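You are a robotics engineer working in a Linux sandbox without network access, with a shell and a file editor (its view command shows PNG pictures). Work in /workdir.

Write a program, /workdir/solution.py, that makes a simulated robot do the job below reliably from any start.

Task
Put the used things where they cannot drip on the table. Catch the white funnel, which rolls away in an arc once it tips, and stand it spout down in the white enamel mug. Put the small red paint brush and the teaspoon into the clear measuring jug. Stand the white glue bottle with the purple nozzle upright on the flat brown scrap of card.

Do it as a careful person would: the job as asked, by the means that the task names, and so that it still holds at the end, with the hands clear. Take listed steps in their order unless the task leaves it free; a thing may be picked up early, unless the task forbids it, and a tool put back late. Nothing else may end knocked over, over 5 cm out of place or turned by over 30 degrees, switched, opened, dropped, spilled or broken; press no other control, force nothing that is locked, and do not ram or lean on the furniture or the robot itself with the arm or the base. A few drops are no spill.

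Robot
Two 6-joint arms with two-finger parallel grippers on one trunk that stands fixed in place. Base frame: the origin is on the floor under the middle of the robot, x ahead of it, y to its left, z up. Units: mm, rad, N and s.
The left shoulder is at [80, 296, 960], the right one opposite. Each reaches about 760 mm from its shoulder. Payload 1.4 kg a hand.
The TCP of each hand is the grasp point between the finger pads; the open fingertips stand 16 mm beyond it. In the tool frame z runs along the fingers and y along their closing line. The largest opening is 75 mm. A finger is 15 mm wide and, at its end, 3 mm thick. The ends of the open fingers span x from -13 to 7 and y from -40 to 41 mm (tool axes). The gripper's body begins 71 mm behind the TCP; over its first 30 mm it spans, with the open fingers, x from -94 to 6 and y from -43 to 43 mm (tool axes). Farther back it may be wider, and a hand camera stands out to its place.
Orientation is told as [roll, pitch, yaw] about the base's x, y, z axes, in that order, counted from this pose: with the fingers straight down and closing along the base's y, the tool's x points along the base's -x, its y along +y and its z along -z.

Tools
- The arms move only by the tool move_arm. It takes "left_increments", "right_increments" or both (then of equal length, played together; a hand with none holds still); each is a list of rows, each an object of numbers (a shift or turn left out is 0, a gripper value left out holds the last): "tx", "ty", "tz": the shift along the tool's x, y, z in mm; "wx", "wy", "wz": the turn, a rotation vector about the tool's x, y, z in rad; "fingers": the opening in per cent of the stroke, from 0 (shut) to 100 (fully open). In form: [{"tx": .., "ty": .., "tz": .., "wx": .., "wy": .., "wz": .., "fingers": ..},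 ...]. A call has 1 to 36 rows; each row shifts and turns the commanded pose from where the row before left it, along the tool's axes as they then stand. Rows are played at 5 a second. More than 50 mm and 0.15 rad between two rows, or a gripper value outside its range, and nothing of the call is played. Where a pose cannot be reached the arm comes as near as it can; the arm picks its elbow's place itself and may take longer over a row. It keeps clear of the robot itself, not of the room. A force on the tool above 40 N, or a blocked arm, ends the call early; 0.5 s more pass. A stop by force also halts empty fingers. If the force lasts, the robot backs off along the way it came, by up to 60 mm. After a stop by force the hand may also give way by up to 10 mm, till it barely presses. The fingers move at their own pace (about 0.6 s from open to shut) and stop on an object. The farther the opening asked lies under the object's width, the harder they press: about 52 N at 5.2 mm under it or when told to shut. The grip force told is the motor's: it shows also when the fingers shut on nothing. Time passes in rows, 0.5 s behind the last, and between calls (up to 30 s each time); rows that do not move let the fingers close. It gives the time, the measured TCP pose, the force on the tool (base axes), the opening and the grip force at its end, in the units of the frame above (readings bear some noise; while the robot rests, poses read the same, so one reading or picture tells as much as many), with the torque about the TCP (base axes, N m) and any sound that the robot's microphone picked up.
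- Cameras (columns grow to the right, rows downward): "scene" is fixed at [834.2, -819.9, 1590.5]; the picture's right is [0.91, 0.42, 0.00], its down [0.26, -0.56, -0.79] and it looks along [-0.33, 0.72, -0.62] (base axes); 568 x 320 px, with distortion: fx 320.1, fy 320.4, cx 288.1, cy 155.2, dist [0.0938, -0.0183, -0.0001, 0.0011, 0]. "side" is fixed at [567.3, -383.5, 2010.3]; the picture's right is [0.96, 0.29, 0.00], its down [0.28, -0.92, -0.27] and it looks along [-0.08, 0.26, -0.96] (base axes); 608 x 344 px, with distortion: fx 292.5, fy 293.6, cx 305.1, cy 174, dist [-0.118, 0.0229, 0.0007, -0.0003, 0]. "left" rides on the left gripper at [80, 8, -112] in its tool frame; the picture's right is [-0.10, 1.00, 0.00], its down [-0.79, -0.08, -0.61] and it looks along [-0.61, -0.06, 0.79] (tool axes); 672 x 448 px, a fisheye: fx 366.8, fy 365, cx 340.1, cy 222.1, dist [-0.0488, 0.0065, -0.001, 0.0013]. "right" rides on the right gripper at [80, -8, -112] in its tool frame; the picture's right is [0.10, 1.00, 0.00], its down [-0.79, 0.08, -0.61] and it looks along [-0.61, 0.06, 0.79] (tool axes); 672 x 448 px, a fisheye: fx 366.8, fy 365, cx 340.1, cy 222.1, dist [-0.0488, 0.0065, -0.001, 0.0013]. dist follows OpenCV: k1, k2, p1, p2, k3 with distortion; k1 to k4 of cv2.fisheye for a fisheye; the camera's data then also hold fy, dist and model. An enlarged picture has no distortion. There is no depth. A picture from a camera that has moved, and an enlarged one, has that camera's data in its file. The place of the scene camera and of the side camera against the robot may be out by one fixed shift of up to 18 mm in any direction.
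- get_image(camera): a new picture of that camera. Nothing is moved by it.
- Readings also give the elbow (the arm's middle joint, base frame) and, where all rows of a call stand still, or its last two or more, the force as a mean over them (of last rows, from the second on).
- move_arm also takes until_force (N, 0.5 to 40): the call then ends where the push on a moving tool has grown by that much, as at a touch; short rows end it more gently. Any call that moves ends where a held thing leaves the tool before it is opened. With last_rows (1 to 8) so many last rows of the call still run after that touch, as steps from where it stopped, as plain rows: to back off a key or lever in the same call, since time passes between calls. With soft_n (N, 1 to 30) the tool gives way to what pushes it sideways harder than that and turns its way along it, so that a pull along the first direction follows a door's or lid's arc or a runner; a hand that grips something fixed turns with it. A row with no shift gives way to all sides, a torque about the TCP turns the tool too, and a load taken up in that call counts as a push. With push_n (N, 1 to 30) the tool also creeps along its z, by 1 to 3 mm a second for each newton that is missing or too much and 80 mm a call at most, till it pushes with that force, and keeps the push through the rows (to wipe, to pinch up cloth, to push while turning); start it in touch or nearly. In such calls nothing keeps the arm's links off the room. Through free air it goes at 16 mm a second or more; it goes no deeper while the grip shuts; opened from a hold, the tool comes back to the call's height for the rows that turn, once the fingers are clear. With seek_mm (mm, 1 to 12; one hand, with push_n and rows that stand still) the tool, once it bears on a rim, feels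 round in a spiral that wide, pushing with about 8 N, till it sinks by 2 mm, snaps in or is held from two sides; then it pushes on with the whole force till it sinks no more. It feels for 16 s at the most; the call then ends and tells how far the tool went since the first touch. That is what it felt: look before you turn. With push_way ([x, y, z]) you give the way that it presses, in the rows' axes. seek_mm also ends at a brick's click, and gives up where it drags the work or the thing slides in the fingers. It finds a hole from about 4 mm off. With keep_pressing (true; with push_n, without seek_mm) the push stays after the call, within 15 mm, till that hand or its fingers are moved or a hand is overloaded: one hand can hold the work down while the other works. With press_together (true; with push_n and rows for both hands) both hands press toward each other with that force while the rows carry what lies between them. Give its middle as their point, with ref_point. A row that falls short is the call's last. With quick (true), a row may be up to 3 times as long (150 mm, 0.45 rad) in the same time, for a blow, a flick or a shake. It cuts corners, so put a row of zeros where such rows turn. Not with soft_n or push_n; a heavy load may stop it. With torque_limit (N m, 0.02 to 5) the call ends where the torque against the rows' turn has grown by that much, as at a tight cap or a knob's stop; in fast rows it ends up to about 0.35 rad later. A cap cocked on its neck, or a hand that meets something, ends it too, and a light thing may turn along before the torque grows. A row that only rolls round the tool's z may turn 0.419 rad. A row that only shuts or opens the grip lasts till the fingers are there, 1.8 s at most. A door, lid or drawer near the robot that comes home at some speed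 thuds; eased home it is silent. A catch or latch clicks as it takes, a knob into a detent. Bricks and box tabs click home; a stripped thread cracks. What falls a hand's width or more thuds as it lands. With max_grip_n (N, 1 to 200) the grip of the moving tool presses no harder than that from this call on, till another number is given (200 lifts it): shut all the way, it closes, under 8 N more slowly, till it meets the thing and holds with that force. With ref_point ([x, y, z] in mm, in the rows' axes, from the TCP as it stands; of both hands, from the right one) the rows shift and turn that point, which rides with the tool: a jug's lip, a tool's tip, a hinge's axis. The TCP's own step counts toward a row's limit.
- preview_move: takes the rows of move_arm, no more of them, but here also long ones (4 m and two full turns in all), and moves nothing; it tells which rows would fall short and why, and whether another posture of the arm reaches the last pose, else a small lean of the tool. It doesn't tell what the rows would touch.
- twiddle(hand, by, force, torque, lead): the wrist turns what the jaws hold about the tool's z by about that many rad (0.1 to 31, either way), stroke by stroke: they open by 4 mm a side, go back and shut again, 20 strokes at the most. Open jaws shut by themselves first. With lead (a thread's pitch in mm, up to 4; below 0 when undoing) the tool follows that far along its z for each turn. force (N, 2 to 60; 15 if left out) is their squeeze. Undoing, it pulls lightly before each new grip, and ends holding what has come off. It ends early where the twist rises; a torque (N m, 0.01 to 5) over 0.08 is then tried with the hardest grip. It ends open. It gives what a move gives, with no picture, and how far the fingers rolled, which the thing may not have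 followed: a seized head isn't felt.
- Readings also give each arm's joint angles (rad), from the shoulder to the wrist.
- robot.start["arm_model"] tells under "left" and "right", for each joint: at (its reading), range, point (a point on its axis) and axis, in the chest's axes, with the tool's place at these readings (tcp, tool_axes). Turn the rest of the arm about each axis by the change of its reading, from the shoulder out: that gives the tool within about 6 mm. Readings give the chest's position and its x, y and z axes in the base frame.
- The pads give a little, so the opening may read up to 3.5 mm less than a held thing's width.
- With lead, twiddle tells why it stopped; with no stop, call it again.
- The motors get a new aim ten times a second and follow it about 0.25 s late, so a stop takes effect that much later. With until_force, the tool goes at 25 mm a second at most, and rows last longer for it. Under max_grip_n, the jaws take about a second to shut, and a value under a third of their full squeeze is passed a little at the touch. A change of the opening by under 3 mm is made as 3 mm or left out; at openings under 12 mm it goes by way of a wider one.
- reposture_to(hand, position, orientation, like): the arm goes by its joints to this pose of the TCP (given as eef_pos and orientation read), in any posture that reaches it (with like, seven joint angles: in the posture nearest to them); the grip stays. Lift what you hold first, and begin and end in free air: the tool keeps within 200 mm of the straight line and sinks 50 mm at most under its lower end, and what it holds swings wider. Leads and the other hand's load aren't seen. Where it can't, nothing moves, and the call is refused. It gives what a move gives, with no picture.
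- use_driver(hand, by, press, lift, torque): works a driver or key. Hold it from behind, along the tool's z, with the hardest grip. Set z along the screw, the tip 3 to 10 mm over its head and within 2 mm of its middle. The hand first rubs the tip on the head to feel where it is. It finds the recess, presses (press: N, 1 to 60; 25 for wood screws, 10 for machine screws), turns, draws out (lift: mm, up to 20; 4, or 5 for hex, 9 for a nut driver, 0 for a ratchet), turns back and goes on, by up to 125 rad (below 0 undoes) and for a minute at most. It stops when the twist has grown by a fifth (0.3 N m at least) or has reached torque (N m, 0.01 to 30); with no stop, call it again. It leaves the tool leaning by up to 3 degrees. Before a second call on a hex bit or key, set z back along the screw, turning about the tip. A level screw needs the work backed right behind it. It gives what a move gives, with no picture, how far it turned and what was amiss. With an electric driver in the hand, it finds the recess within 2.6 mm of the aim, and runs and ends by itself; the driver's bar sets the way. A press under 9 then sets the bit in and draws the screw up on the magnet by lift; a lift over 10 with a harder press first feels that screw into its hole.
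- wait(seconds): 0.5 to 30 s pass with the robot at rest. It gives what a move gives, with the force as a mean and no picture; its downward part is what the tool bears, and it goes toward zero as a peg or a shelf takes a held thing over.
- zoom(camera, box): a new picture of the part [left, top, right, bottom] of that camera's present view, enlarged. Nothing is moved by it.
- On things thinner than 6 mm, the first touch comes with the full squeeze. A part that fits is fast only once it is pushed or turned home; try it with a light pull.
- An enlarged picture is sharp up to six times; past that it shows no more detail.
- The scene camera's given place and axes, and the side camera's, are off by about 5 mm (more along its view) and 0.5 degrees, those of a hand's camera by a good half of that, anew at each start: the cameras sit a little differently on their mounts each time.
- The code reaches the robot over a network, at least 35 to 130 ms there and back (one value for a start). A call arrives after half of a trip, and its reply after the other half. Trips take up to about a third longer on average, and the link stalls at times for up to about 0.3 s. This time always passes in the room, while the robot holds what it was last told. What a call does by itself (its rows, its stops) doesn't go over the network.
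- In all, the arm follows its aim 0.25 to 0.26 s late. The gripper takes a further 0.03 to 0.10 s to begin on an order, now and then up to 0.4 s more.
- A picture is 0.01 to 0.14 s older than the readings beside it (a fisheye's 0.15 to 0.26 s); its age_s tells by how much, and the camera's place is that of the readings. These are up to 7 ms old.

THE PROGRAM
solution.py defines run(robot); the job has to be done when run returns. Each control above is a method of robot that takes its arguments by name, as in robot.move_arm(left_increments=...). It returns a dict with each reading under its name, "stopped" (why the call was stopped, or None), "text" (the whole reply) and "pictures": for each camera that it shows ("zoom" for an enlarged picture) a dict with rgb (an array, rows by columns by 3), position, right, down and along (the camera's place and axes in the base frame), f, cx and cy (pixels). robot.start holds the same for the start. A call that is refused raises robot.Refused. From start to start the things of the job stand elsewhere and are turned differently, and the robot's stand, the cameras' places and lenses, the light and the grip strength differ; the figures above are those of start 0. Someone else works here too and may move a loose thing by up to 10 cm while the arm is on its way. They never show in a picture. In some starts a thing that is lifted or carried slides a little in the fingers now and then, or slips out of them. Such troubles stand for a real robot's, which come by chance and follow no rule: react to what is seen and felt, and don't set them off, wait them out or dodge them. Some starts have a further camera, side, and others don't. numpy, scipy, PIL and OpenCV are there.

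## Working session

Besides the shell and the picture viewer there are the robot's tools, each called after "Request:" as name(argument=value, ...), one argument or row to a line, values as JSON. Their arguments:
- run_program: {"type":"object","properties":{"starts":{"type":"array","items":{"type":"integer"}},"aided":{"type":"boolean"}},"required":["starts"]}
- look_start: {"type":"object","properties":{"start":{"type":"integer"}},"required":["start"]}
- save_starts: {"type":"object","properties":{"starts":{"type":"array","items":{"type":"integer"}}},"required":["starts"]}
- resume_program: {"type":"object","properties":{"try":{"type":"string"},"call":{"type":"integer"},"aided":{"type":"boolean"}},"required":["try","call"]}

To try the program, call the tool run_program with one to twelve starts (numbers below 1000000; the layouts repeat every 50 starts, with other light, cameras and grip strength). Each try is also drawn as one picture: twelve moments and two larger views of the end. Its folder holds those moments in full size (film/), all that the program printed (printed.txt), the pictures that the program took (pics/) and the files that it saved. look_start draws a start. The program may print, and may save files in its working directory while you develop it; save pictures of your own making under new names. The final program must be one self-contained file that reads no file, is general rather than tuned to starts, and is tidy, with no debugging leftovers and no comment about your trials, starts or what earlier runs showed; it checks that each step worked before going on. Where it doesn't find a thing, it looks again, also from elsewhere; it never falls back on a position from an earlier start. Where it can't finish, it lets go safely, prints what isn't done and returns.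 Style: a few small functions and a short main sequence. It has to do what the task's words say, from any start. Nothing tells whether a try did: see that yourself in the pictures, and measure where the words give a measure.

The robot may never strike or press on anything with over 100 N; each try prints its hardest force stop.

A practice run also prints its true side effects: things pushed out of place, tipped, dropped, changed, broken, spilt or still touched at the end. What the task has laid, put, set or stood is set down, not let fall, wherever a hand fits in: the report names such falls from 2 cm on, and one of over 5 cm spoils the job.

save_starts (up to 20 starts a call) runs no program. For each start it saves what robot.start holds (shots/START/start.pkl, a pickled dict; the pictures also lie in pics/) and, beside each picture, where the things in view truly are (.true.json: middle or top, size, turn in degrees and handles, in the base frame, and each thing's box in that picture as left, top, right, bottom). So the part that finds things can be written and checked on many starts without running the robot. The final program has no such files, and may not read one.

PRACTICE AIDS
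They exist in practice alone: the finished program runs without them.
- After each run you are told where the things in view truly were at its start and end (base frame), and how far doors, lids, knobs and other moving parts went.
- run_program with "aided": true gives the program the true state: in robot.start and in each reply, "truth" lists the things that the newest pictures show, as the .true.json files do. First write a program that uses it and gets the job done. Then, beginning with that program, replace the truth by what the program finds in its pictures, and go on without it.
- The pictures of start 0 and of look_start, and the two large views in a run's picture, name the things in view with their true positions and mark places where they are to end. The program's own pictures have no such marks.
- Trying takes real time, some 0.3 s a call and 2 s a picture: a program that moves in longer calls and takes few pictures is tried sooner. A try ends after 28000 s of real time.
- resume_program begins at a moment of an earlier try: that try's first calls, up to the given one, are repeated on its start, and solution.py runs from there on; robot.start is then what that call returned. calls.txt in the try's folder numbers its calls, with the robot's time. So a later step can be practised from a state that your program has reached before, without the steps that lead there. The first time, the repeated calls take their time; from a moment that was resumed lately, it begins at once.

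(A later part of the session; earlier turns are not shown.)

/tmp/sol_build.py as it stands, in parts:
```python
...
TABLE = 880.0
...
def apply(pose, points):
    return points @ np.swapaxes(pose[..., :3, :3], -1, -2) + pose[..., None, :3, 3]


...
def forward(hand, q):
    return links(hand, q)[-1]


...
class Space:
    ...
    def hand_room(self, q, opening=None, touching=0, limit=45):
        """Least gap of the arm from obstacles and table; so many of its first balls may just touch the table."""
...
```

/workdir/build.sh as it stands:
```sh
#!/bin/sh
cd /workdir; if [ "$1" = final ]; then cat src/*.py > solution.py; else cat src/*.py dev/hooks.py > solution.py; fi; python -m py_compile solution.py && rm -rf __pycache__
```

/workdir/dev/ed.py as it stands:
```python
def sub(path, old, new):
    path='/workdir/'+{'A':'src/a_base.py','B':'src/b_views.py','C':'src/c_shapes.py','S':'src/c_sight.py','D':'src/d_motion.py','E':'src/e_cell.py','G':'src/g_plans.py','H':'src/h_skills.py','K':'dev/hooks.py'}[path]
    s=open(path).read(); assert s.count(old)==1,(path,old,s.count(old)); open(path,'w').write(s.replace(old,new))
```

```bash
cd /workdir; for f in runs/01[4-9]*/printed.txt runs/02*/printed.txt; do sed -e 's/[0-9.]\+//g' $f | cut -c1-110; done | sort | uniq -c | sort -rn | head -40; ls runs/021_start9
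```

```text
     15 spoon: something is in the way of the right arm
     13 spoon: no way to move the spoon
     13 bottle: the bottle is not to be seen
     11 spoon: the fingers missed the spoon
     11 bottle: the bottle has moved
     10 no way to bring the spoon to its goal
      9 spoon: the funnel is not to be seen
      9 funnel: the funnel or the mug is not to be seen
      9 brush: the funnel is not to be seen
      9 bottle: the funnel is not to be seen
      8 funnel: the mug is not to be seen
      8 bottle: something is in the way of the left arm
      7 bottle: the left arm stopped: stopped in row  (left hand): the arm was blocked; the commanded pose is now the 
      6 spoon: the right arm stopped: stopped in row  (right hand): the held thing left the tool; the commanded pose i
      6 Not done: the spoon is not in its place
      5 brush: the right arm stopped: stopped in row  (right hand): the held thing left the tool; the commanded pose i
      5 Not done: the bottle is not in its place
      4 funnel: forced drop
      4 bottle: the left arm stopped: stopped in row  (left hand): the force on the tool passed its limit at  N (the r
      3 spoon: the spoon has moved
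      3 something is in the way of the right arm
      3 funnel: no way to move the funnel
      3 brush: the brush has moved
      3 bottle: the left arm stopped: stopped in row  (left hand): the held thing left the tool; the commanded pose is
      2 the fingers missed the spoon
      2 spoon: the spoon or the jug is not to be seen
      2 spoon: the left arm stopped: stopped in row  (left hand): the held thing left the tool; the commanded pose is 
      2 funnel: the funnel has moved
      2 brush: the right arm stopped: stopped in row  (right hand): the force on the tool passed its limit at  N (the 
      2 bottle: the card is not to be seen
      2 bottle: the bottle or its goal has moved
      2 Not done: the funnel is not in its place
      2   File "solutionpy", line , in run
      1 the right arm stopped: stopped in row  (right hand): the held thing left the tool; the commanded pose is now t
      1 the funnel has moved
      1 the brush has moved
      1 spoon: the right arm stopped: stopped in row  (right hand): the force on the tool passed its limit at  N (the 
      1 spoon: the right arm stopped: right hand out of reach, approached as far as the arm can
      1 something is in the way of the left arm
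      1 solutionpy:: RuntimeWarning: invalid value encountered in arccos
calls.txt
film
film.png
log.txt
look001.pkl
look002.pkl
look003.pkl
look004.pkl
look005.pkl
look006.pkl
look007.pkl
look008.pkl
look009.pkl
look010.pkl
look011.pkl
look012.pkl
look013.pkl
look014.pkl
look015.pkl
look016.pkl
look017.pkl
look018.pkl
look019.pkl
look020.pkl
look021.pkl
look022.pkl
look023.pkl
look024.pkl
look025.pkl
look026.pkl
look027.pkl
look028.pkl
look029.pkl
look030.pkl
look031.pkl
look032.pkl
look033.pkl
look034.pkl
look035.pkl
look036.pkl
look037.pkl
look038.pkl
look039.pkl
look040.pkl
pics
printed.txt
solution.py
```

```bash
cd /workdir/dev; rm -rf /tmp/src_021; cp -r ../src /tmp/src_021; python - <<'E'
from ed import sub
sub('G','opening=32, width=(4, 12))','opening=32, width=(1, 12))')
sub('D','''        """Least gap of the arm and of what it holds."""
        load = apply(forward(self.arm.hand, q), self.load)
        return np.minimum(self.hand_room(q), np.minimum(self.gaps(load, 2), load[..., 2] - TABLE).min(-1, initial=99))
''','''        """Least gap of the arm and of what it holds. A load that is high up or beyond the table's edge counts as tight."""
        x, _, z = np.moveaxis(load := apply(forward(self.arm.hand, q), self.load), -1, 0)
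        gaps = np.min([self.gaps(load, 2), z - TABLE, np.maximum(np.minimum(x - 330, 1290 - z), 18)], 0)
        return np.minimum(self.hand_room(q), gaps.min(-1, initial=99))
''')
E
echo '{}' > test.json; export OMP_NUM_THREADS=1; (timeout 560 python t_plan.py 0 20 spoon,brush > /tmp/p0.txt &  timeout 560 python t_plan.py 20 40 spoon,brush > /tmp/p1.txt; wait); cat /tmp/p0.txt /tmp/p1.txt | cut -c1-200
```

```text
0 bru: rhan>jug 18 s0.03 h149 z18 b0.58/1.23 az0.0 o1 | spo: rhan>jug 22 s0.03 h124 z20 b0.95/0.75
1 bru: rhan>jug 27 s-0.00 h153 z8 b1.46/0.79 az-0.0 o15 | spo: rhan>tab 22 s-0.05 h126 b0.57/0.98 rhan>jug 24 s-0.03 h126 z11 b0.91/0.80
2 bru: rhan>jug 26 s-0.00 h152 z13 b1.41/0.62 az-0.0 o23 | spo: rhan>tab 23 s-0.06 h124 b0.53/0.96 rhan>jug 17 s-0.06 h126 z20 b0.88/0.59
3 bru: rhan>jug 25 s0.00 h155 z8 b1.90/0.87 az0.0 o7 | spo: rhan>tab 27 s-0.04 h102 b0.57/0.92 rhan>jug 19 s-0.06 h124 z21 b0.82/0.95
4 bru: rhan>jug 28 s0.00 h152 z8 b1.12/0.81 az-0.0 o14 | spo: rhan>tab 27 s0.02 h105 b1.16/0.91 rhan>jug 15 s0.06 h119 z23 b0.82/1.12
5 bru: rhan>jug 28 s0.00 h152 z8 b1.22/1.15 az-0.0 o14 | spo: rhan>jug 23 s-0.01 h125 z17 b0.92/1.34
6 bru: rhan>jug 27 s-0.00 h148 z8 b1.22/0.89 az-0.0 o12 | spo: lhan>tab 19 s-0.00 h119 b0.52/1.08 rhan>jug 21 s-0.06 h124 z17 b0.81/1.01
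7 bru: rhan>tab 21 s0.00 h149 b0.99/1.21 rhan>jug 23 s-0.00 h147 z18 b1.16/1.47 az0.2 o21 | spo: rhan>tab 27 s0.03 h97 b0.66/0.90 rhan>jug 19 s0.06 h122 z14 b0.81/1.09
8 bru: rhan>jug 18 s-0.06 h150 z15 b1.21/1.31 az0.6 o25 | spo: rhan>tab 26 s0.05 h114 b0.63/0.93 rhan>jug 20 s0.06 h119 z20 b0.82/0.72
9 bru: rhan>jug 23 s-0.02 h146 z16 b0.80/1.52 az0.0 o7 | spo: rhan>tab 24 s-0.06 h113 b0.62/0.99 rhan>jug 15 s-0.06 h118 z20 b0.80/0.66
10 bru: rhan>jug 23 s-0.01 h151 z11 b0.86/0.81 az0.5 o14 | spo: rhan>tab 27 s0.03 h98 b0.55/0.89 rhan>jug 6 s0.06 h118 z29 b0.81/0.68
11 bru: rhan>jug 27 s0.00 h151 z13 b0.99/0.90 az-0.0 o18 | spo: rhan>tab 24 s-0.06 h104 b0.51/0.97 rhan>jug 22 s-0.05 h124 z16 b0.86/1.23
12 bru: rhan>tab 26 s0.06 h144 b0.63/1.03 rhan>jug 24 s0.04 h149 z8 b0.82/1.06 az-0.0 o3 | spo: rhan>tab 27 s0.03 h118 b0.59/0.87 rhan>jug 21 s0.06 h124 z20 b0.82/0.77
13 bru: rhan>jug 12 s-0.04 h157 z8 b1.84/0.60 az0.0 o-19 | spo: lhan>tab 20 s0.00 h130 b0.92/0.93 rhan>jug 15 s-0.06 h124 z21 b0.81/0.84
14 bru: rhan>jug 27 s-0.00 h149 z8 b1.04/0.62 az-0.0 o13 | spo: rhan>tab 27 s-0.02 h118 b0.61/0.88 rhan>jug 19 s-0.06 h124 z19 b0.81/0.87
15 bru: rhan>jug 28 s0.00 h152 z8 b1.45/0.64 az0.0 o14 | spo: rhan>jug 27 s0.00 h126 z8 b1.30/0.65
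16 bru: rhan>jug 24 s0.05 h151 z10 b0.79/0.78 az0.0 o15 | spo: rhan>jug 20 s-0.00 h126 z20 b1.37/0.58
17 bru: rhan>jug 24 s-0.00 h149 z16 b0.70/0.84 az0.0 o17 | spo: rhan>tab 28 s0.03 h122 b0.95/0.91 rhan>jug 18 s0.06 h124 z20 b0.81/0.59
18 bru: rhan>jug 28 s0.00 h153 z8 b1.46/0.81 az-0.0 o16 | spo: rhan>jug 22 s0.02 h125 z19 b0.90/1.29
19 bru: rhan>jug 26 s-0.00 h148 z9 b1.07/0.74 az-0.0 o12 | spo: rhan>jug 16 s0.00 h128 z17 b1.10/0.66
20 bru: rhan>jug 28 s0.00 h152 z8 b1.32/0.61 az0.0 o14 | spo: rhan>tab 25 s-0.06 h114 b0.62/0.97 rhan>jug 19 s-0.06 h124 z20 b0.82/0.97
21 bru: rhan>jug 27 s-0.00 h152 z8 b0.98/1.11 az-0.0 o14 | spo: rhan>tab 23 s-0.02 h113 b0.53/0.96 rhan>jug 16 s-0.06 h123 z22 b0.78/1.00
22 bru: rhan>jug 22 s0.00 h149 z13 b0.76/0.62 az-0.0 o-1 | spo: rhan>tab 27 s0.03 h119 b0.88/0.92 rhan>jug 17 s0.06 h124 z20 b0.81/0.55
23 bru: rhan>jug 20 s-0.00 h153 z8 b1.66/0.71 az0.0 o-25 | spo: rhan>tab 26 s-0.04 h96 b1.14/0.92 rhan>jug 5 s-0.05 h119 z26 b0.82/0.69
24 bru: rhan>tab 28 s0.02 h146 b1.18/0.91 rhan>jug 24 s0.03 h152 z13 b0.82/1.53 az0.3 o20 | spo: rhan>jug 27 s0.00 h126 z8 b1.26/0.91
25 bru: rhan>jug 26 s0.00 h152 z8 b1.38/1.74 az0.0 o14 | spo: rhan>jug 21 s-0.00 h126 z16 b1.18/0.67
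26 bru: rhan>jug 28 s0.00 h152 z8 b1.26/1.14 az-0.0 o14 | spo: rhan>tab 16 s0.06 h91 b0.51/1.25 rhan>jug 24 s0.02 h124 z9 b1.01/1.16
27 bru: rhan>jug 27 s-0.00 h153 z8 b1.01/1.22 az0.0 o15 | spo: rhan>tab 25 s0.05 h124 b0.60/0.96 rhan>jug 16 s0.05 h124 z22 b0.87/0.98
28 bru: rhan>jug 27 s-0.00 h149 z8 b1.37/0.62 az0.0 o12 | spo: rhan>tab 26 s-0.03 h97 b0.57/0.91 rhan>jug 17 s-0.06 h124 z21 b0.82/1.09
29 bru: rhan>jug 27 s0.00 h153 z8 b1.20/0.60 az0.0 o15 | spo: rhan>tab 26 s0.03 h116 b0.61/0.92 rhan>jug 18 s0.06 h124 z18 b0.81/0.63
30 bru: rhan>tab 29 s0.02 h151 b1.29/0.91 rhan>jug 25 s0.02 h151 z14 b0.82/0.80 az0.0 o15 | spo: rhan>tab 27 s-0.03 h106 b0.66/0.88 rhan>jug 21 s-0.06 h124 z19 b0.82/0.79
31 bru: rhan>jug 28 s0.00 h153 z8 b0.95/0.62 az0.0 o15 | spo: rhan>jug 22 s-0.06 h125 z16 b0.80/0.63
32 bru: rhan>jug 27 s-0.00 h147 z8 b1.44/1.43 az0.0 o12 | spo: rhan>tab 26 s-0.05 h103 b0.59/0.93 rhan>jug 16 s-0.06 h119 z23 b0.82/0.87
33 bru: rhan>jug 28 s-0.00 h152 z8 b1.06/1.02 az0.0 o14 | spo: rhan>jug 23 s-0.00 h127 z9 b1.92/1.05
34 bru: rhan>jug 26 s-0.00 h153 z8 b1.58/1.20 az0.0 o16 | spo: rhan>tab 27 s0.03 h97 b0.54/0.90 rhan>jug 20 s0.06 h123 z16 b0.81/0.65
35 bru: rhan>jug 25 s0.00 h148 z17 b1.00/0.65 az0.0 o25 | spo: rhan>jug 24 s0.01 h125 z14 b0.85/0.60
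36 bru: rhan>jug 25 s0.00 h152 z8 b1.07/1.38 az0.0 o15 | spo: rhan>tab 24 s0.06 h105 b0.58/0.99 rhan>jug 19 s0.05 h124 z20 b0.86/0.52
37 bru: rhan>tab 29 s0.02 h152 b1.08/0.90 rhan>jug 25 s0.04 h152 z8 b0.81/1.13 az-0.0 o13 | spo: rhan>tab 24 s-0.05 h113 b0.98/0.98 rhan>jug 20 s-0.06 h123 z19 b0.80/0.70
38 bru: rhan>jug 27 s-0.00 h152 z8 b1.30/0.62 az-0.0 o15 | spo: rhan>tab 28 s-0.02 h99 b0.88/0.91 rhan>jug 19 s-0.06 h124 z19 b0.81/0.57
39 bru: rhan>tab 28 s-0.02 h148 b1.12/0.93 rhan>jug 24 s-0.03 h152 z8 b0.83/1.21 az0.0 o1 | spo: rhan>jug 24 s0.00 h124 z18 b0.98/0.69
```

```bash
cd /workdir; ./build.sh; df -h /workdir | tail -1; du -sh runs
```

```text
/dev/vda        252G   11G   71G  14% /
8.4G	runs
```

Request:
run_program(
  starts=[104,116,118,119,121,128],
  aided=true,
)

```text
start 104: the program ran to its end; ended at 545 s after 502 calls; force stops 0; side effects: none; picture: runs/022_start104/film.png
truly, at the start (base frame, mm): funnel middle [591.0, -31.0, 942.0], turned 19.0 degrees; enamel mug middle [629.0, 325.0, 920.0], turned 43.0 degrees; paint brush middle [480.0, -440.0, 887.0], turned -78.0 degrees; measuring jug middle [640.0, -401.0, 952.0], turned 45.0 degrees; teaspoon middle [429.0, -305.0, 887.0], turned -2.0 degrees; glue bottle middle [472.0, 314.0, 967.0], turned 179.0 degrees; scrap card middle [729.0, 40.0, 881.0], turned -90.0 degrees; sanding block middle [480.0, -700.0, 895.0], turned -90.0 degrees
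truly, at the end (base frame, mm): funnel middle [624.0, 302.0, 946.0], turned -35.0 degrees; enamel mug middle [629.0, 325.0, 920.0], turned 43.0 degrees; paint brush middle [648.0, -416.0, 969.0], turned 176.0 degrees; measuring jug middle [626.0, -404.0, 952.0], turned 41.0 degrees; teaspoon middle [615.0, -426.0, 938.0], turned 164.0 degrees; glue bottle middle [732.0, 26.0, 970.0], turned 162.0 degrees; scrap card middle [729.0, 40.0, 881.0], turned -90.0 degrees
truly, parts that move: cooler latch turns from 0 (shut) to 90 (open) degrees: -0 at the start, -0 to -0 on the way, -0 at the end; tool case clasp turns from 0 (shut) to 75 (open) degrees: 0 at the start, 0 to 0 on the way, 0 at the end; tool case lid turns from 0 (shut) to 105 (open) degrees: -0 at the start, -0 to -0 on the way, -0 at the end; plain end carrying handle turns from 0 (shut) to 168 (open) degrees: -0 at the start, -0 to -0 on the way, -0 at the end; cooler lid turns from 0 (shut) to 100 (open) degrees: -0 at the start, -0 to -0 on the way, -0 at the end; drain end carrying handle turns from 0 (shut) to 168 (open) degrees: -0 at the start, -0 to -0 on the way, -0 at the end

start 116: the program ran to its end; ended at 459 s after 379 calls; force stops 0; side effects: none; picture: runs/022_start116/film.png
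truly, at the start (base frame, mm): funnel middle [510.0, 236.0, 942.0], turned 107.0 degrees; enamel mug middle [650.0, 387.0, 920.0], turned 0.0 degrees; paint brush middle [497.0, -240.0, 887.0], turned 95.0 degrees; measuring jug middle [689.0, -108.0, 952.0], turned -150.0 degrees; teaspoon middle [444.0, -56.0, 887.0], turned -20.0 degrees; glue bottle middle [497.0, 384.0, 967.0], turned 129.0 degrees; scrap card middle [729.0, 240.0, 881.0], turned -90.0 degrees; sanding block middle [480.0, -500.0, 895.0], turned -90.0 degrees
truly, at the end (base frame, mm): funnel middle [640.0, 377.0, 947.0], turned -33.0 degrees; enamel mug middle [650.0, 387.0, 920.0], turned 0.0 degrees; paint brush middle [739.0, -100.0, 970.0], turned 179.0 degrees; measuring jug middle [689.0, -108.0, 952.0], turned -150.0 degrees; teaspoon middle [721.0, -98.0, 951.0], turned -179.0 degrees; glue bottle middle [729.0, 243.0, 970.0], turned -180.0 degrees; scrap card middle [729.0, 240.0, 881.0], turned -90.0 degrees; sanding block middle [480.0, -500.0, 895.0], turned -90.0 degrees
truly, parts that move: cooler latch turns from 0 (shut) to 90 (open) degrees: -0 at the start, -0 to -0 on the way, -0 at the end; cooler lid turns from 0 (shut) to 100 (open) degrees: -0 at the start, -0 to -0 on the way, -0 at the end; drain end carrying handle turns from 0 (shut) to 168 (open) degrees: -0 at the start, -0 to -0 on the way, -0 at the end

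start 118: the program ran to its end; ended at 579 s after 526 calls; force stops 0; side effects: none; picture: runs/022_start118/film.png
truly, at the start (base frame, mm): funnel middle [564.0, 118.0, 942.0], turned 3.0 degrees; enamel mug middle [642.0, 400.0, 920.0], turned 13.0 degrees; paint brush middle [450.0, -319.0, 887.0], turned 54.0 degrees; measuring jug middle [629.0, -246.0, 952.0], turned 60.0 degrees; teaspoon middle [426.0, -98.0, 887.0], turned 114.0 degrees; glue bottle middle [429.0, 251.0, 967.0], turned 76.0 degrees; scrap card middle [729.0, 140.0, 881.0], turned -90.0 degrees; sanding block middle [480.0, -600.0, 895.0], turned -90.0 degrees
truly, at the end (base frame, mm): funnel middle [633.0, 393.0, 946.0], turned -41.0 degrees; enamel mug middle [642.0, 400.0, 920.0], turned 13.0 degrees; paint brush middle [666.0, -256.0, 970.0], turned -177.0 degrees; measuring jug middle [636.0, -246.0, 952.0], turned 58.0 degrees; teaspoon middle [641.0, -278.0, 948.0], turned 139.0 degrees; glue bottle middle [728.0, 141.0, 970.0], turned 91.0 degrees; scrap card middle [729.0, 140.0, 881.0], turned -90.0 degrees; sanding block middle [480.0, -600.0, 895.0], turned -90.0 degrees
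truly, parts that move: cooler latch turns from 0 (shut) to 90 (open) degrees: -0 at the start, -0 to -0 on the way, -0 at the end; tool case clasp turns from 0 (shut) to 75 (open) degrees: 0 at the start, 0 to 0 on the way, 0 at the end; plain end carrying handle turns from 0 (shut) to 168 (open) degrees: -0 at the start, -0 to -0 on the way, -0 at the end; cooler lid turns from 0 (shut) to 100 (open) degrees: -0 at the start, -0 to -0 on the way, -0 at the end; drain end carrying handle turns from 0 (shut) to 168 (open) degrees: -0 at the start, -0 to -0 on the way, -0 at the end
funnel: the funnel has moved
spoon: something is in the way of the right arm
spoon: something is in the way of the right arm

start 119: the program ran to its end; ended at 1532 s after 1042 calls; force stops 0; side effects: none; picture: runs/022_start119/film.png
truly, at the start (base frame, mm): funnel middle [520.0, 55.0, 942.0], turned 2.0 degrees; enamel mug middle [570.0, 210.0, 920.0], turned -32.0 degrees; paint brush middle [463.0, -411.0, 887.0], turned -89.0 degrees; measuring jug middle [698.0, -246.0, 952.0], turned 93.0 degrees; teaspoon middle [565.0, -150.0, 887.0], turned 68.0 degrees; glue bottle middle [473.0, 380.0, 967.0], turned 98.0 degrees; scrap card middle [729.0, 90.0, 881.0], turned -90.0 degrees; sanding block middle [480.0, -650.0, 895.0], turned -90.0 degrees
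truly, at the end (base frame, mm): funnel middle [549.0, 210.0, 946.0], turned -130.0 degrees; enamel mug middle [570.0, 210.0, 920.0], turned -32.0 degrees; paint brush middle [730.0, -275.0, 970.0], turned 142.0 degrees; measuring jug middle [698.0, -246.0, 952.0], turned 94.0 degrees; teaspoon middle [687.0, -270.0, 944.0], turned 47.0 degrees; glue bottle middle [732.0, 94.0, 970.0], turned 87.0 degrees; scrap card middle [729.0, 90.0, 881.0], turned -90.0 degrees
truly, parts that move: cooler latch turns from 0 (shut) to 90 (open) degrees: -0 at the start, -0 to -0 on the way, -0 at the end; tool case clasp turns from 0 (shut) to 75 (open) degrees: 0 at the start, 0 to 0 on the way, 0 at the end; plain end carrying handle turns from 0 (shut) to 168 (open) degrees: -0 at the start, -0 to -0 on the way, -0 at the end; tool case lid turns from 0 (shut) to 105 (open) degrees: -0 at the start, -0 to -0 on the way, -0 at the end; drain end carrying handle turns from 0 (shut) to 168 (open) degrees: -0 at the start, -0 to -0 on the way, -0 at the end; cooler lid turns from 0 (shut) to 100 (open) degrees: -0 at the start, -0 to -0 on the way, -0 at the end
brush: the right arm stopped: stopped in row 3 (right hand): the held thing left the tool; the commanded pose is now the measured one
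brush: the right arm stopped: right hand out of reach, approached as far as the arm can
brush: the brush is no longer held
brush: the right arm stopped: stopped in row 1 (right hand): the held thing left the tool; the commanded pose is now the measured one
brush: the right arm stopped: right hand out of reach, approached as far as the arm can
spoon: the spoon does not keep still
spoon: the right arm stopped: stopped in row 3 (right hand): the held thing left the tool; the commanded pose is now the measured one
spoon: the spoon or the jug is not to be seen
spoon: the spoon or the jug is not to be seen
spoon: the spoon or the jug is not to be seen
spoon: the spoon or the jug is not to be seen
spoon: the spoon or the jug is not to be seen
spoon: the spoon or the jug is not to be seen
spoon: the spoon or the jug is not to be seen
spoon: the spoon or the jug is not to be seen
bottle: the left arm stopped: stopped in row 7 (left hand): the held thing left the tool; the commanded pose is now the measured one
Not done: the spoon is not in its place.

start 121: the program ran to its end; ended at 617 s after 544 calls; force stops 0; side effects: none; picture: runs/022_start121/film.png
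truly, at the start (base frame, mm): funnel middle [602.0, 54.0, 942.0], turned -81.0 degrees; enamel mug middle [628.0, 320.0, 920.0], turned 36.0 degrees; paint brush middle [446.0, -417.0, 887.0], turned -102.0 degrees; measuring jug middle [663.0, -241.0, 952.0], turned 25.0 degrees; teaspoon middle [583.0, -74.0, 887.0], turned -172.0 degrees; glue bottle middle [470.0, 151.0, 967.0], turned 136.0 degrees; scrap card middle [729.0, 90.0, 881.0], turned -90.0 degrees; sanding block middle [480.0, -650.0, 895.0], turned -90.0 degrees
truly, at the end (base frame, mm): funnel middle [609.0, 317.0, 946.0], turned 125.0 degrees; enamel mug middle [628.0, 320.0, 920.0], turned 36.0 degrees; paint brush middle [686.0, -248.0, 970.0], turned -179.0 degrees; measuring jug middle [663.0, -241.0, 952.0], turned 25.0 degrees; teaspoon middle [651.0, -256.0, 935.0], turned 163.0 degrees; glue bottle middle [734.0, 94.0, 970.0], turned 156.0 degrees; scrap card middle [729.0, 90.0, 881.0], turned -90.0 degrees
truly, parts that move: cooler latch turns from 0 (shut) to 90 (open) degrees: -0 at the start, -0 to -0 on the way, -0 at the end; tool case clasp turns from 0 (shut) to 75 (open) degrees: 0 at the start, 0 to 0 on the way, 0 at the end; plain end carrying handle turns from 0 (shut) to 168 (open) degrees: -0 at the start, -0 to -0 on the way, -0 at the end; tool case lid turns from 0 (shut) to 105 (open) degrees: -0 at the start, -0 to -0 on the way, -0 at the end; cooler lid turns from 0 (shut) to 100 (open) degrees: -0 at the start, -0 to -0 on the way, -0 at the end; drain end carrying handle turns from 0 (shut) to 168 (open) degrees: -0 at the start, -0 to -0 on the way, -0 at the end
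spoon: the right arm stopped: stopped in row 5 (right hand): the held thing left the tool; the commanded pose is now the measured one
spoon: the right arm stopped: right hand out of reach, approached as far as the arm can

start 128: the program ran to its end; ended at 588 s after 506 calls; force stops 0; side effects: none; picture: runs/022_start128/film.png
truly, at the start (base frame, mm): funnel middle [580.0, -10.0, 942.0], turned 90.0 degrees; enamel mug middle [601.0, 147.0, 920.0], turned -63.0 degrees; paint brush middle [401.0, -505.0, 887.0], turned -90.0 degrees; measuring jug middle [652.0, -448.0, 952.0], turned -33.0 degrees; teaspoon middle [503.0, -139.0, 887.0], turned -154.0 degrees; glue bottle middle [430.0, 256.0, 967.0], turned -100.0 degrees; scrap card middle [729.0, 40.0, 881.0], turned -90.0 degrees; sanding block middle [480.0, -700.0, 895.0], turned -90.0 degrees
truly, at the end (base frame, mm): funnel middle [598.0, 154.0, 946.0], turned -49.0 degrees; enamel mug middle [601.0, 147.0, 920.0], turned -63.0 degrees; paint brush middle [676.0, -442.0, 970.0], turned 180.0 degrees; measuring jug middle [652.0, -448.0, 952.0], turned -33.0 degrees; teaspoon middle [639.0, -430.0, 936.0], turned -157.0 degrees; glue bottle middle [735.0, 37.0, 970.0], turned -85.0 degrees; scrap card middle [732.0, 39.0, 881.0], turned -90.0 degrees
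truly, parts that move: cooler latch turns from 0 (shut) to 90 (open) degrees: -0 at the start, -0 to -0 on the way, -0 at the end; tool case clasp turns from 0 (shut) to 75 (open) degrees: 0 at the start, 0 to 0 on the way, 0 at the end; tool case lid turns from 0 (shut) to 105 (open) degrees: -0 at the start, -0 to -0 on the way, -0 at the end; plain end carrying handle turns from 0 (shut) to 168 (open) degrees: -0 at the start, -0 to -0 on the way, -0 at the end; cooler lid turns from 0 (shut) to 100 (open) degrees: -0 at the start, -0 to -0 on the way, -0 at the end; drain end carrying handle turns from 0 (shut) to 168 (open) degrees: -0 at the start, -0 to -0 on the way, -0 at the end
funnel: the funnel has moved
bottle: the left arm stopped: stopped in row 8 (left hand): the arm was blocked; the commanded pose is now the measured one
bottle: the left arm stopped: stopped in row 1 (left hand): the arm was blocked; the commanded pose is now the measured one
bottle: the left arm stopped: stopped in row 3 (left hand): the arm was blocked; the commanded pose is now the measured one
bottle: the left arm stopped: stopped in row 3 (left hand): the arm was blocked; the commanded pose is now the measured one
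```

```bash
cd /workdir; grep -n "PICK_UP spoon" runs/022_start119/log.txt; awk '/PICK_UP spoon/{f=1} f' runs/022_start119/log.txt | grep -v "reach \|route\|locate \(funnel\|mug\|card\|bottle\)" | head -110 | cut -c1-210
```

```text
228: 527  600 PICK_UP spoon
 527  600 PICK_UP spoon
 527  600 CHOOSE spoon
 527  606  plan spoon right by_handle jug 10.27 tool z [0.2 0.4 -0.9] [0.9 0.0 -0.5] down [706 -261 899] [0.0 0.0 1.0]
 527  606 TAKE ('right', 'by_handle', 'jug')
 535  607     fingers r 32 31.60
 543  614   look 26 take sight 4 l [-3.0 -2.1 2.0] r [-2.2 -1.4 -0.7]
 543  614    locate spoon 0.69  moved 0.7 err [11.5 0.2 -0.6] true tilt 0 yaw 68.0 low 0
 543  614    displ right 0.67 0.67 [0.0 0.0 -0.4]
 548  618   look 27 take sight 4 l [-2.4 -1.9 1.4] r [-2.6 -2.6 -0.4]
 548  618    locate spoon 0.70  moved 0.5 err [11.9 -0.1 -0.6] true tilt 0 yaw 68.0 low 0
 548  618    displ right 0.67 0.69 [-0.2 -0.5 -0.6]
 555  620     fingers r 0 8.00
 561  626   look 28 deliver pick_up 4 l [-2.1 -2.3 1.1] r [-2.2 -1.6 -0.8]
 561  626    hold spoon w 8.00 m 0.68 0.69 change [1.4 1.0 -0.9] [0.3 0.8 -0.6] err [11.3 -0.1 1.9] true tilt 1 yaw 69.0 low 50 est tilt 91
 561  626 CARRY spoon
 561  626 CHOOSE spoon
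 561  628  plan spoon right by_handle jug 26.88 tool z [0.2 0.4 -0.9] [0.9 0.0 -0.5] down [703 -260 897] [0.1 0.0 1.0]
 575  638   look 29 carry check_way 5 l [-2.4 -2.2 1.2] r --
 575  638    displ left side scene 0.38 0.37 [0.0 0.0 0.0]
 575  638    hold spoon w 7.90 m 0.36 0.44 0.38 0.45 0.33 0.40 0.32 0.30 change [-3.2 1.6 -2.5] [-0.5 -8.0 -0.3] err [17.2 0.6 8.5] true tilt 102 yaw 10.0 low 167 est tilt 20
 575  638    locate jug 0.55  moved 0.8 err [12.9 0.4 1.5] true tilt 0 yaw 94.0 low 0
 575  638 CHOOSE spoon
 575  640  plan spoon right by_handle jug 20.58 tool z [1.0 0.0 -0.3] [0.8 0.1 -0.6] down [699 -259 900] [-0.0 -0.0 1.0]
 582  647   look 30 carry check_way 5 l [-2.5 -2.2 1.4] r --
 582  647    displ left side scene 0.30 0.29 [0.0 0.0 0.0]
 582  647    hold spoon w 7.90 m 0.32 0.41 0.42 0.34 0.42 0.30 0.34 0.22 change [2.0 -0.0 9.0] [0.3 11.6 -0.3] err [14.8 0.8 -1.9] true tilt 98 yaw 16.0 low 163 est tilt 4
 582  648    locate jug 0.55  moved 0.3 err [13.2 0.6 1.5] true tilt 0 yaw 94.0 low 0
 582  648 CHOOSE spoon
 582  649  plan spoon right by_handle jug 27.33 tool z [0.9 0.1 -0.3] [0.9 0.0 -0.5] down [702 -259 896] [0.1 0.0 1.0]
 590  656   look 31 carry check_way 5 l [-2.8 -1.9 2.0] r --
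 590  656    displ left side scene 0.32 0.28 [0.0 0.0 0.0]
 590  656    hold spoon w 7.90 m 0.32 0.42 0.46 0.43 0.30 0.43 0.33 0.29 change [-2.1 1.2 3.2] [-0.5 -8.1 -0.1] err [26.9 4.6 5.1] true tilt 104 yaw 11.0 low 172 est tilt 18
 590  656    locate jug 0.55  moved 0.4 err [13.3 1.0 1.5] true tilt 0 yaw 94.0 low 0
 590  656 CHOOSE spoon
 590  658  plan spoon right by_handle jug 24.49 tool z [1.0 0.0 -0.2] [0.8 0.0 -0.6] down [705 -256 900] [0.0 0.0 1.0]
 597  664   look 32 carry check_way 5 l [-2.2 -2.2 1.9] r --
 597  664    displ left side scene 0.32 0.34 [0.0 0.0 0.0]
 597  664    hold spoon w 7.90 m 0.33 0.42 0.42 0.40 0.43 0.29 0.29 0.31 change [0.5 -0.4 2.4] [0.8 10.2 -0.4] err [18.5 3.1 -2.8] true tilt 99 yaw 16.0 low 168 est tilt 3
 597  664    locate jug 0.56  moved 0.6 err [13.0 0.6 1.5] true tilt 0 yaw 94.0 low 0
 597  664 !! TROUBLE in carry : the spoon does not keep still
 597  664 DELIVER spoon
 598  665     fingers r 0 7.90
 598  665 CARRY spoon
 598  665 CHOOSE spoon
 598  668  plan spoon right by_handle jug 27.83 tool z [0.9 0.0 -0.3] [0.9 0.0 -0.5] down [700 -258 895] [0.2 0.0 1.0]
 602  669 !! TROUBLE in send : the right arm stopped: stopped in row 3 (right hand): the held thing left the tool; the commanded pose is now the measured one
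 602  669 DELIVER spoon
 602  670     fingers r 0 0.00
 602  670 LET_GO
 603  670     fingers r 32 32.00
 682  711 survey dumped 33 24 uncharted 0
 682  724 IN_PLACE spoon False unknown
 764  763 survey dumped 34 24 uncharted 0
 764  763    locate jug 0.54  moved 0.8 err [12.5 1.2 1.5] true tilt 0 yaw 94.0 low 0
 764  771    locate spoon UNSEEN 0.23 best 0.35
 764  771 !! TROUBLE in deliver : the spoon or the jug is not to be seen
 764  771 DELIVER spoon
 843  810 survey dumped 35 24 uncharted 0
 843  810    locate jug 0.54  moved 0.0 err [12.5 1.2 1.5] true tilt 0 yaw 94.0 low 0
 843  819    locate spoon UNSEEN 0.23 best 0.27
 843  819 !! TROUBLE in deliver : the spoon or the jug is not to be seen
 843  819 DELIVER spoon
 924  860 survey dumped 36 24 uncharted 0
 924  861    locate jug 0.54  moved 0.0 err [12.5 1.2 1.5] true tilt 0 yaw 94.0 low 0
 924  868    locate spoon UNSEEN 0.23 best 0.27
 924  868 !! TROUBLE in deliver : the spoon or the jug is not to be seen
 924  868 DELIVER spoon
1004  906 survey dumped 37 24 uncharted 0
1004  906    locate jug 0.54  moved 0.0 err [12.5 1.2 1.5] true tilt 0 yaw 94.0 low 0
1004  914    locate spoon UNSEEN 0.23 best 0.30
1004  915 !! TROUBLE in deliver : the spoon or the jug is not to be seen
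1004  915 DELIVER spoon
1085  953 survey dumped 38 24 uncharted 0
1085  953    locate jug 0.54  moved 0.0 err [12.5 1.2 1.5] true tilt 0 yaw 94.0 low 0
1085  961    locate spoon UNSEEN 0.23 best 0.37
1085  961 !! TROUBLE in deliver : the spoon or the jug is not to be seen
1085  961 DELIVER spoon
1166  997 survey dumped 39 24 uncharted 0
1166  997    locate jug 0.54  moved 0.0 err [12.4 1.2 1.5] true tilt 0 yaw 94.0 low 0
1166 1005    locate spoon UNSEEN 0.23 best 0.37
1166 1005 !! TROUBLE in deliver : the spoon or the jug is not to be seen
1166 1005 DELIVER spoon
1246 1038 survey dumped 40 24 uncharted 0
1246 1038    locate jug 0.54  moved 0.0 err [12.4 1.2 1.5] true tilt 0 yaw 94.0 low 0
1246 1047    locate spoon UNSEEN 0.23 best 0.36
1246 1047 !! TROUBLE in deliver : the spoon or the jug is not to be seen
1246 1047 DELIVER spoon
1327 1082 survey dumped 41 24 uncharted 0
1327 1082    locate jug 0.54  moved 0.0 err [12.4 1.2 1.5] true tilt 0 yaw 94.0 low 0
1327 1089    locate spoon UNSEEN 0.23 best 0.36
1327 1089 !! TROUBLE in deliver : the spoon or the jug is not to be seen
1327 1089 GIVE_UP spoon
1327 1089 GIVE_UP spoon
1327 1089 PUT_DOWN spoon
1327 1089 DELIVER bottle
1337 1098   look 42 deliver update 16 l [-2.4 -1.8 1.4] r [-1.1 -0.2 3.3]
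1337 1098    locate jug 0.56  moved 0.4 err [12.1 0.9 1.5] true tilt 0 yaw 94.0 low 0
1337 1104    locate spoon UNSEEN 0.26 best 0.28
1337 1104 PICK_UP bottle
1337 1104 CHOOSE bottle
1337 1107  plan bottle left by_cap card 16.99 tool z [1.0 0.1 -0.0] [1.0 -0.1 -0.0] down [739 90.2 883] [0.0 0.0 1.0]
1337 1107 TAKE ('left', 'by_cap', 'card')
1349 1109     fingers l 70 70.00
1354 1113   look 43 take sight 4 l -- r [-1.2 -0.5 3.9]
1354 1113    displ left 0.49 0.40 [4.5 6.7 2.7]
1360 1116   look 44 take sight 4 l -- r [-1.0 0.1 3.5]
1360 1116    displ left 0.48 0.47 [1.9 -2.6 0.9]
1365 1118     fingers l 0 27.60
1367 1119 !! TROUBLE in send : the left arm stopped: stopped in row 7 (left hand): the held thing left the tool; the commanded pose is now the measured one
1367 1119 DELIVER bottle
```

View /workdir/runs/022_start119/film.png

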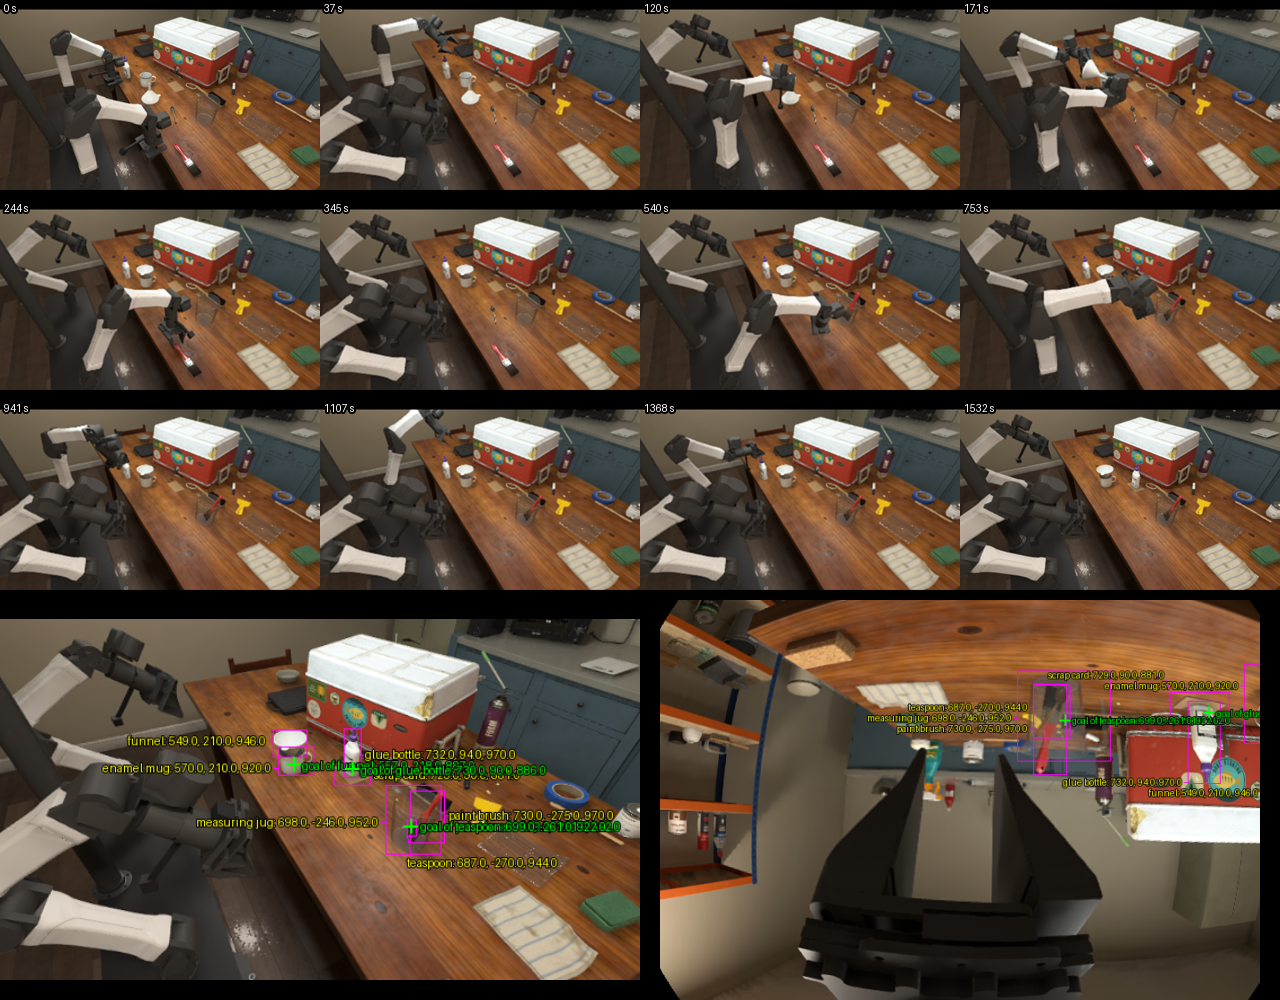

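```bash
cd /workdir; awk '/PICK_UP bottle/{f=1} f' runs/022_start128/log.txt | grep -v "route\|locate \(funnel\|mug\|jug\)" | head -70 | cut -c1-200; echo ......; awk '/PICK_UP spoon/{f=1} f' runs/022_start118/log.txt | grep -v "route\|locate \(funnel\|mug\|card\|bottle\)" | head -75 | cut -c1-200
```

```text
 496  634 PICK_UP bottle
 496  634 CHOOSE bottle
 496  638  plan bottle left by_cap card 16.50 tool z [0.9 -0.4 -0.1] [1.0 -0.1 -0.1] down [731 50.3 883] [-0.0 0.0 1.0]
 496  641  plan bottle right by_body card 11.73 tool z [0.3 0.9 -0.2] [0.9 0.5 -0.2] down [722 29.8 883] [-0.0 0.0 1.0]
 496  646  plan bottle right by_cap card 12.34 tool z [0.3 1.0 0.0] [0.9 0.4 0.0] down [731 26.3 883] [-0.0 0.0 1.0]
 496  646 TAKE ('left', 'by_cap', 'card')
 509  649     fingers l 70 69.60
 514  653   look 35 take sight 4 l -- r [-2.8 0.9 1.0]
 514  653    locate bottle 0.64  moved 2.9 err [-2.9 9.0 0.5] true tilt 0 yaw -100.0 low 0
 514  653    displ left 0.41 0.44 [-16.9 4.5 9.8]
 517  654     reach l [-0.8 0.6 -0.0] gap 1.0 bias [-0.2 0.3 -0.5 -0.5 0.4 -0.4]
 520  657   look 36 take sight 4 l -- r [-2.8 1.0 1.3]
 520  658    locate bottle 0.63  moved 0.0 err [-2.9 9.0 0.5] true tilt 0 yaw -100.0 low 0
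 520  658    displ left 0.48 0.50 [-3.8 0.6 0.8]
 522  658     reach l [1.0 -1.1 0.2] gap 1.5 bias [-0.5 0.6 -0.5 -0.9 0.6 -0.5]
 523  659     reach l [-0.9 1.0 -0.7] gap 1.5 bias [-0.3 0.4 -0.6 -0.3 0.4 -0.1]
 524  659     fingers l 0 28.40
 528  661     reach l [0.8 0.4 2.7] gap 2.8 bias [0.1 -1.0 -1.4 -3.5 -0.3 0.1]
 530  665   look 37 deliver pick_up 4 l -- r [-2.7 0.4 0.9]
 530  665    displ right side scene 0.59 0.43 [-2.6 0.1 0.4]
 530  665    hold bottle w 28.40 m 0.53 0.54 change [1.4 1.0 0.1] [-0.0 0.0 -0.4] err [-2.5 8.5 0.3] true tilt 2 yaw -100.0 low 46 est tilt 1
 530  665 CARRY bottle
 530  665 CHOOSE bottle
 530  668  plan bottle left by_cap card 31.68 tool z [0.9 -0.4 -0.1] [1.0 -0.1 -0.1] down [731 50.3 883] [-0.0 0.0 1.0]
 540  673 !! TROUBLE in send : the left arm stopped: stopped in row 8 (left hand): the arm was blocked; the commanded pose is now the measured one
 540  673 DELIVER bottle
 541  674 !! TROUBLE in send : the left arm stopped: stopped in row 1 (left hand): the arm was blocked; the commanded pose is now the measured one
 541  674 DELIVER bottle
 542  674     fingers l 0 28.40
 542  674 CARRY bottle
 542  674 CHOOSE bottle
 542  677  plan bottle left by_cap card 31.67 tool z [1.0 -0.1 -0.2] [1.0 -0.1 -0.1] down [731 50.2 883] [-0.0 0.0 1.0]
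 546  679 !! TROUBLE in send : the left arm stopped: stopped in row 3 (left hand): the arm was blocked; the commanded pose is now the measured one
 546  679 DELIVER bottle
 547  679     fingers l 0 28.40
 547  679 CARRY bottle
 547  679 CHOOSE bottle
 547  683  plan bottle left by_cap card 31.68 tool z [1.0 -0.1 -0.2] [1.0 -0.1 -0.1] down [731 50.3 883] [-0.0 0.0 1.0]
 551  685 !! TROUBLE in send : the left arm stopped: stopped in row 3 (left hand): the arm was blocked; the commanded pose is now the measured one
 551  685 DELIVER bottle
 552  686     fingers l 0 28.40
 552  686 CARRY bottle
 552  686 CHOOSE bottle
 552  688  plan bottle left by_cap card 31.68 tool z [1.0 -0.1 -0.2] [1.0 -0.1 -0.1] down [731 50.3 883] [-0.0 0.0 1.0]
 557  691     reach l [-0.6 0.3 3.6] gap 3.7 bias [-0.0 -0.7 -2.1 0.0 0.1 0.1]
 559  696   look 38 carry check_way 5 l -- r [-2.7 0.6 0.9]
 559  696    displ right side scene 0.30 0.00 [0.0 0.0 0.0]
 559  696    hold bottle w 28.40 m 0.37 0.38 0.39 0.38 0.24 0.38 0.17 0.36 change [-3.5 0.7 5.0] [-0.3 -5.1 0.1] err [-3.5 13.1 22.9] true tilt 3 yaw -84.0 low 39 est tilt 9
 559  696    locate card 0.59  moved 0.4 err [2.0 10.5 1.0] true tilt 0 yaw -90.0 low 0
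 559  696 SET_DOWN ('left', 'by_cap', 'card')
 563  698     reach l [-0.8 1.5 4.5] gap 4.8 bias [0.0 0.8 -3.0 1.5 0.2 -0.2]
 566  699     reach l [-5.5 2.4 -1.4] gap 6.2 bias [0.2 -1.1 0.6 1.6 -0.1 -0.2]
 568  703   look 39 set_down check_way 4 l -- r [-2.4 0.3 1.1]
 568  703    displ right side scene 0.32 0.13 [0.0 0.0 0.0]
 568  704    hold bottle w 28.40 m 0.37 0.39 0.39 0.41 0.38 0.40 0.39 0.20 change [1.7 0.4 -2.0] [0.0 -0.1 0.1] err [0.2 12.8 19.8] true tilt 3 yaw -85.0 low 2 est tilt 3
 568  704    locate card 0.58  moved 0.3 err [1.7 10.4 1.0] true tilt 0 yaw -90.0 low 0
 574  707 LET_GO
 575  708     fingers l 70 69.90
 587  715   look 40 deliver in_place 4 l [2.3 -1.2 -1.7] r [-3.2 0.8 1.4]
 587  727    locate bottle 0.45 first 0.45 false 0.22 moved 7.5 err [2.1 9.5 -2.5] true tilt 0 yaw -85.0 low 3
 587  727 IN_PLACE bottle True best 0.45 err [2.1 9.5 -2.5] true tilt 0 yaw -85.0 low 3 est tilt 0
 587  727 END rss MB 424
......
 346  510 PICK_UP spoon
 346  510 CHOOSE spoon
 346  515  plan spoon right by_handle jug 24.47 tool z [-0.1 0.3 -1.0] [0.8 0.1 -0.6] down [614 -257 892] [0.3 0.0 1.0]
 346  515 TAKE ('right', 'by_handle', 'jug')
 355  520     fingers r 32 31.70
 361  525   look 21 take sight 4 l [-1.6 -2.6 1.9] r [3.6 -2.7 0.3]
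 361  525    locate spoon 0.60  moved 4.6 err [10.2 1.4 -0.6] true tilt 0 yaw 114.0 low 0
 361  525    displ right 0.63 0.63 [0.2 -0.3 -0.6]
 364  526     reach r [-1.3 -0.3 -3.0] gap 3.2 bias [0.3 0.6 0.6 -0.5 0.4 -0.1]
 366  529   look 22 take sight 4 l [-1.3 -1.9 1.8] r [3.4 -2.8 1.1]
 366  529    locate spoon 0.61  moved 0.7 err [10.3 0.6 -0.6] true tilt 0 yaw 114.0 low 0
 366  529    displ right 0.65 0.65 [0.2 -0.2 -1.0]
 371  531     reach r [-4.7 -1.3 -4.7] gap 6.8 bias [0.3 2.1 1.7 1.9 0.2 0.1]
 373  532 !! TROUBLE in reach : something is in the way of the right arm
 373  532 DELIVER spoon
 373  532 LET_GO
 374  533     fingers r 32 31.70
 384  545   look 23 deliver update 18 l [-1.6 -2.5 1.6] r [-0.3 -0.4 2.5]
 384  545    locate jug 0.59  moved 1.5 err [12.0 3.3 1.5] true tilt 0 yaw 60.0 low 0
 384  545    locate spoon 0.57  moved 1.6 err [10.2 2.0 -0.6] true tilt 0 yaw 114.0 low 0
 384  545 PICK_UP spoon
 384  545 CHOOSE spoon
 384  550  plan spoon right by_handle jug 22.02 tool z [-0.1 0.3 -1.0] [0.8 -0.0 -0.6] down [616 -257 897] [0.3 -0.0 1.0]
 384  550 TAKE ('right', 'by_handle', 'jug')
 393  552     fingers r 32 31.70
 400  557   look 24 take sight 4 l [-1.6 -2.4 1.4] r [3.4 -2.5 0.1]
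 400  557    locate spoon 0.59  moved 0.9 err [10.3 1.3 -0.6] true tilt 0 yaw 114.0 low 0
 400  557    displ right 0.62 0.62 [-0.0 0.3 -1.2]
 402  557     reach r [-1.7 -0.4 -0.7] gap 1.8 bias [0.2 0.5 0.6 -0.5 0.6 0.2]
 405  561   look 25 take sight 4 l [-1.1 -2.2 1.2] r [3.5 -3.0 0.0]
 405  561    locate spoon 0.60  moved 0.1 err [10.2 1.2 -0.6] true tilt 0 yaw 114.0 low 0
 405  561    displ right 0.65 0.66 [1.5 -2.3 -2.0]
 409  563     reach r [-1.9 -1.3 -2.5] gap 3.4 bias [0.2 2.0 0.4 1.4 0.1 0.2]
 413  565 !! TROUBLE in reach : something is in the way of the right arm
 413  565 DELIVER spoon
 413  565 LET_GO
 414  565     fingers r 32 31.70
 424  576   look 26 deliver update 18 l [-1.4 -2.3 1.4] r [-0.9 1.0 3.0]
 424  576    locate jug 0.57  moved 4.5 err [11.5 3.5 1.5] true tilt 0 yaw 58.0 low 0
 424  577    locate spoon 0.57  moved 1.0 err [10.4 2.1 -0.6] true tilt 0 yaw 114.0 low 0
 424  577 PICK_UP spoon
 424  577 CHOOSE spoon
 424  582  plan spoon right by_handle jug 22.25 tool z [-0.1 0.2 -1.0] [0.8 -0.0 -0.6] down [612 -253 895] [0.4 -0.0 0.9]
 424  582 TAKE ('right', 'by_handle', 'jug')
 433  584     fingers r 32 31.70
 440  589   look 27 take sight 4 l [-1.4 -2.5 1.6] r [3.3 -2.6 0.1]
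 440  589    locate spoon 0.60  moved 1.0 err [10.4 1.2 -0.6] true tilt 0 yaw 114.0 low 0
 440  589    displ right 0.64 0.65 [0.1 -0.1 -0.5]
 444  590     reach r [0.6 0.2 2.4] gap 2.5 bias [0.3 0.7 -0.0 -0.1 0.6 0.2]
 446  594   look 28 take sight 4 l [-1.2 -2.7 1.4] r [3.3 -2.2 1.1]
 446  594    locate spoon 0.63  moved 0.2 err [10.2 1.2 -0.6] true tilt 0 yaw 114.0 low 0
 446  594    displ right 0.69 0.68 [0.8 -0.7 -3.5]
 451  595     reach r [0.3 0.0 2.0] gap 2.0 bias [0.3 0.5 -0.3 0.3 0.4 0.3]
 453  596     reach r [-0.2 1.1 -8.2] gap 8.3 bias [0.9 1.4 1.7 -2.5 -0.4 0.7]
 454  597     fingers r 0 7.60
 458  598     reach r [-1.4 -1.4 -0.8] gap 2.1 bias [0.0 -1.0 0.0 -0.1 -0.1 0.0]
 460  603   look 29 deliver pick_up 4 l [-1.7 -2.3 2.0] r [3.4 -2.4 0.1]
 460  603    hold spoon w 1.10 m 0.23 0.33 0.33 0.34 0.29 0.29 0.32 0.30 change [-5.2 2.9 -1.3] [-1.2 2.9 3.9] err [13.8 -7.9 9.8] true tilt 94 yaw 113.0 low 34 est tilt 93
 460  603 CARRY spoon
 460  603 CHOOSE spoon
 460  605  plan spoon right by_handle jug 24.36 tool z [-0.1 0.2 -1.0] [0.6 -0.6 -0.5] down [627 -255 900] [0.3 -0.2 0.9]
 470  610     reach r [-0.7 -0.4 4.0] gap 4.1 bias [0.4 0.4 -0.2 -0.7 -0.9 0.1]
 472  615   look 30 carry check_way 5 l [-1.3 -2.5 1.8] r --
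 472  616    displ left side scene 0.26 0.27 [0.0 0.0 0.0]
 472  616    hold spoon w 1.10 m 0.28 0.30 0.29 0.31 0.28 0.31 0.27 0.23 change [0.2 -0.2 3.4] [-0.0 -1.0 -0.2] err [5.8 2.8 11.2] true tilt 80 yaw 80.0 low 156 est tilt 15
 472  616    locate jug 0.56  moved 0.0 err [11.5 3.5 1.5] true tilt 0 yaw 58.0 low 0
 472  616 SET_DOWN ('right', 'by_handle', 'jug')
 474  617     reach r [-1.9 0.2 0.8] gap 2.1 bias [0.3 0.4 -1.1 0.7 -0.2 0.3]
 480  620     reach r [0.8 -0.1 -5.5] gap 5.6 bias [-0.1 1.3 -0.7 0.2 0.1 0.3]
 483  621 LET_GO
 484  621     fingers r 32 32.00
 494  628   look 31 deliver in_place 4 l [-1.4 -2.5 1.9] r [-1.7 0.2 3.9]
 497  638   look 32 deliver in_place 18 l [-1.7 -2.3 2.0] r [-1.3 -0.4 3.1]
 497  650 IN_PLACE spoon True best 0.41 err [19.4 12.0 2.8] true tilt 92 yaw 139.0 low -1 est tilt 33
 497  650 DELIVER bottle
```

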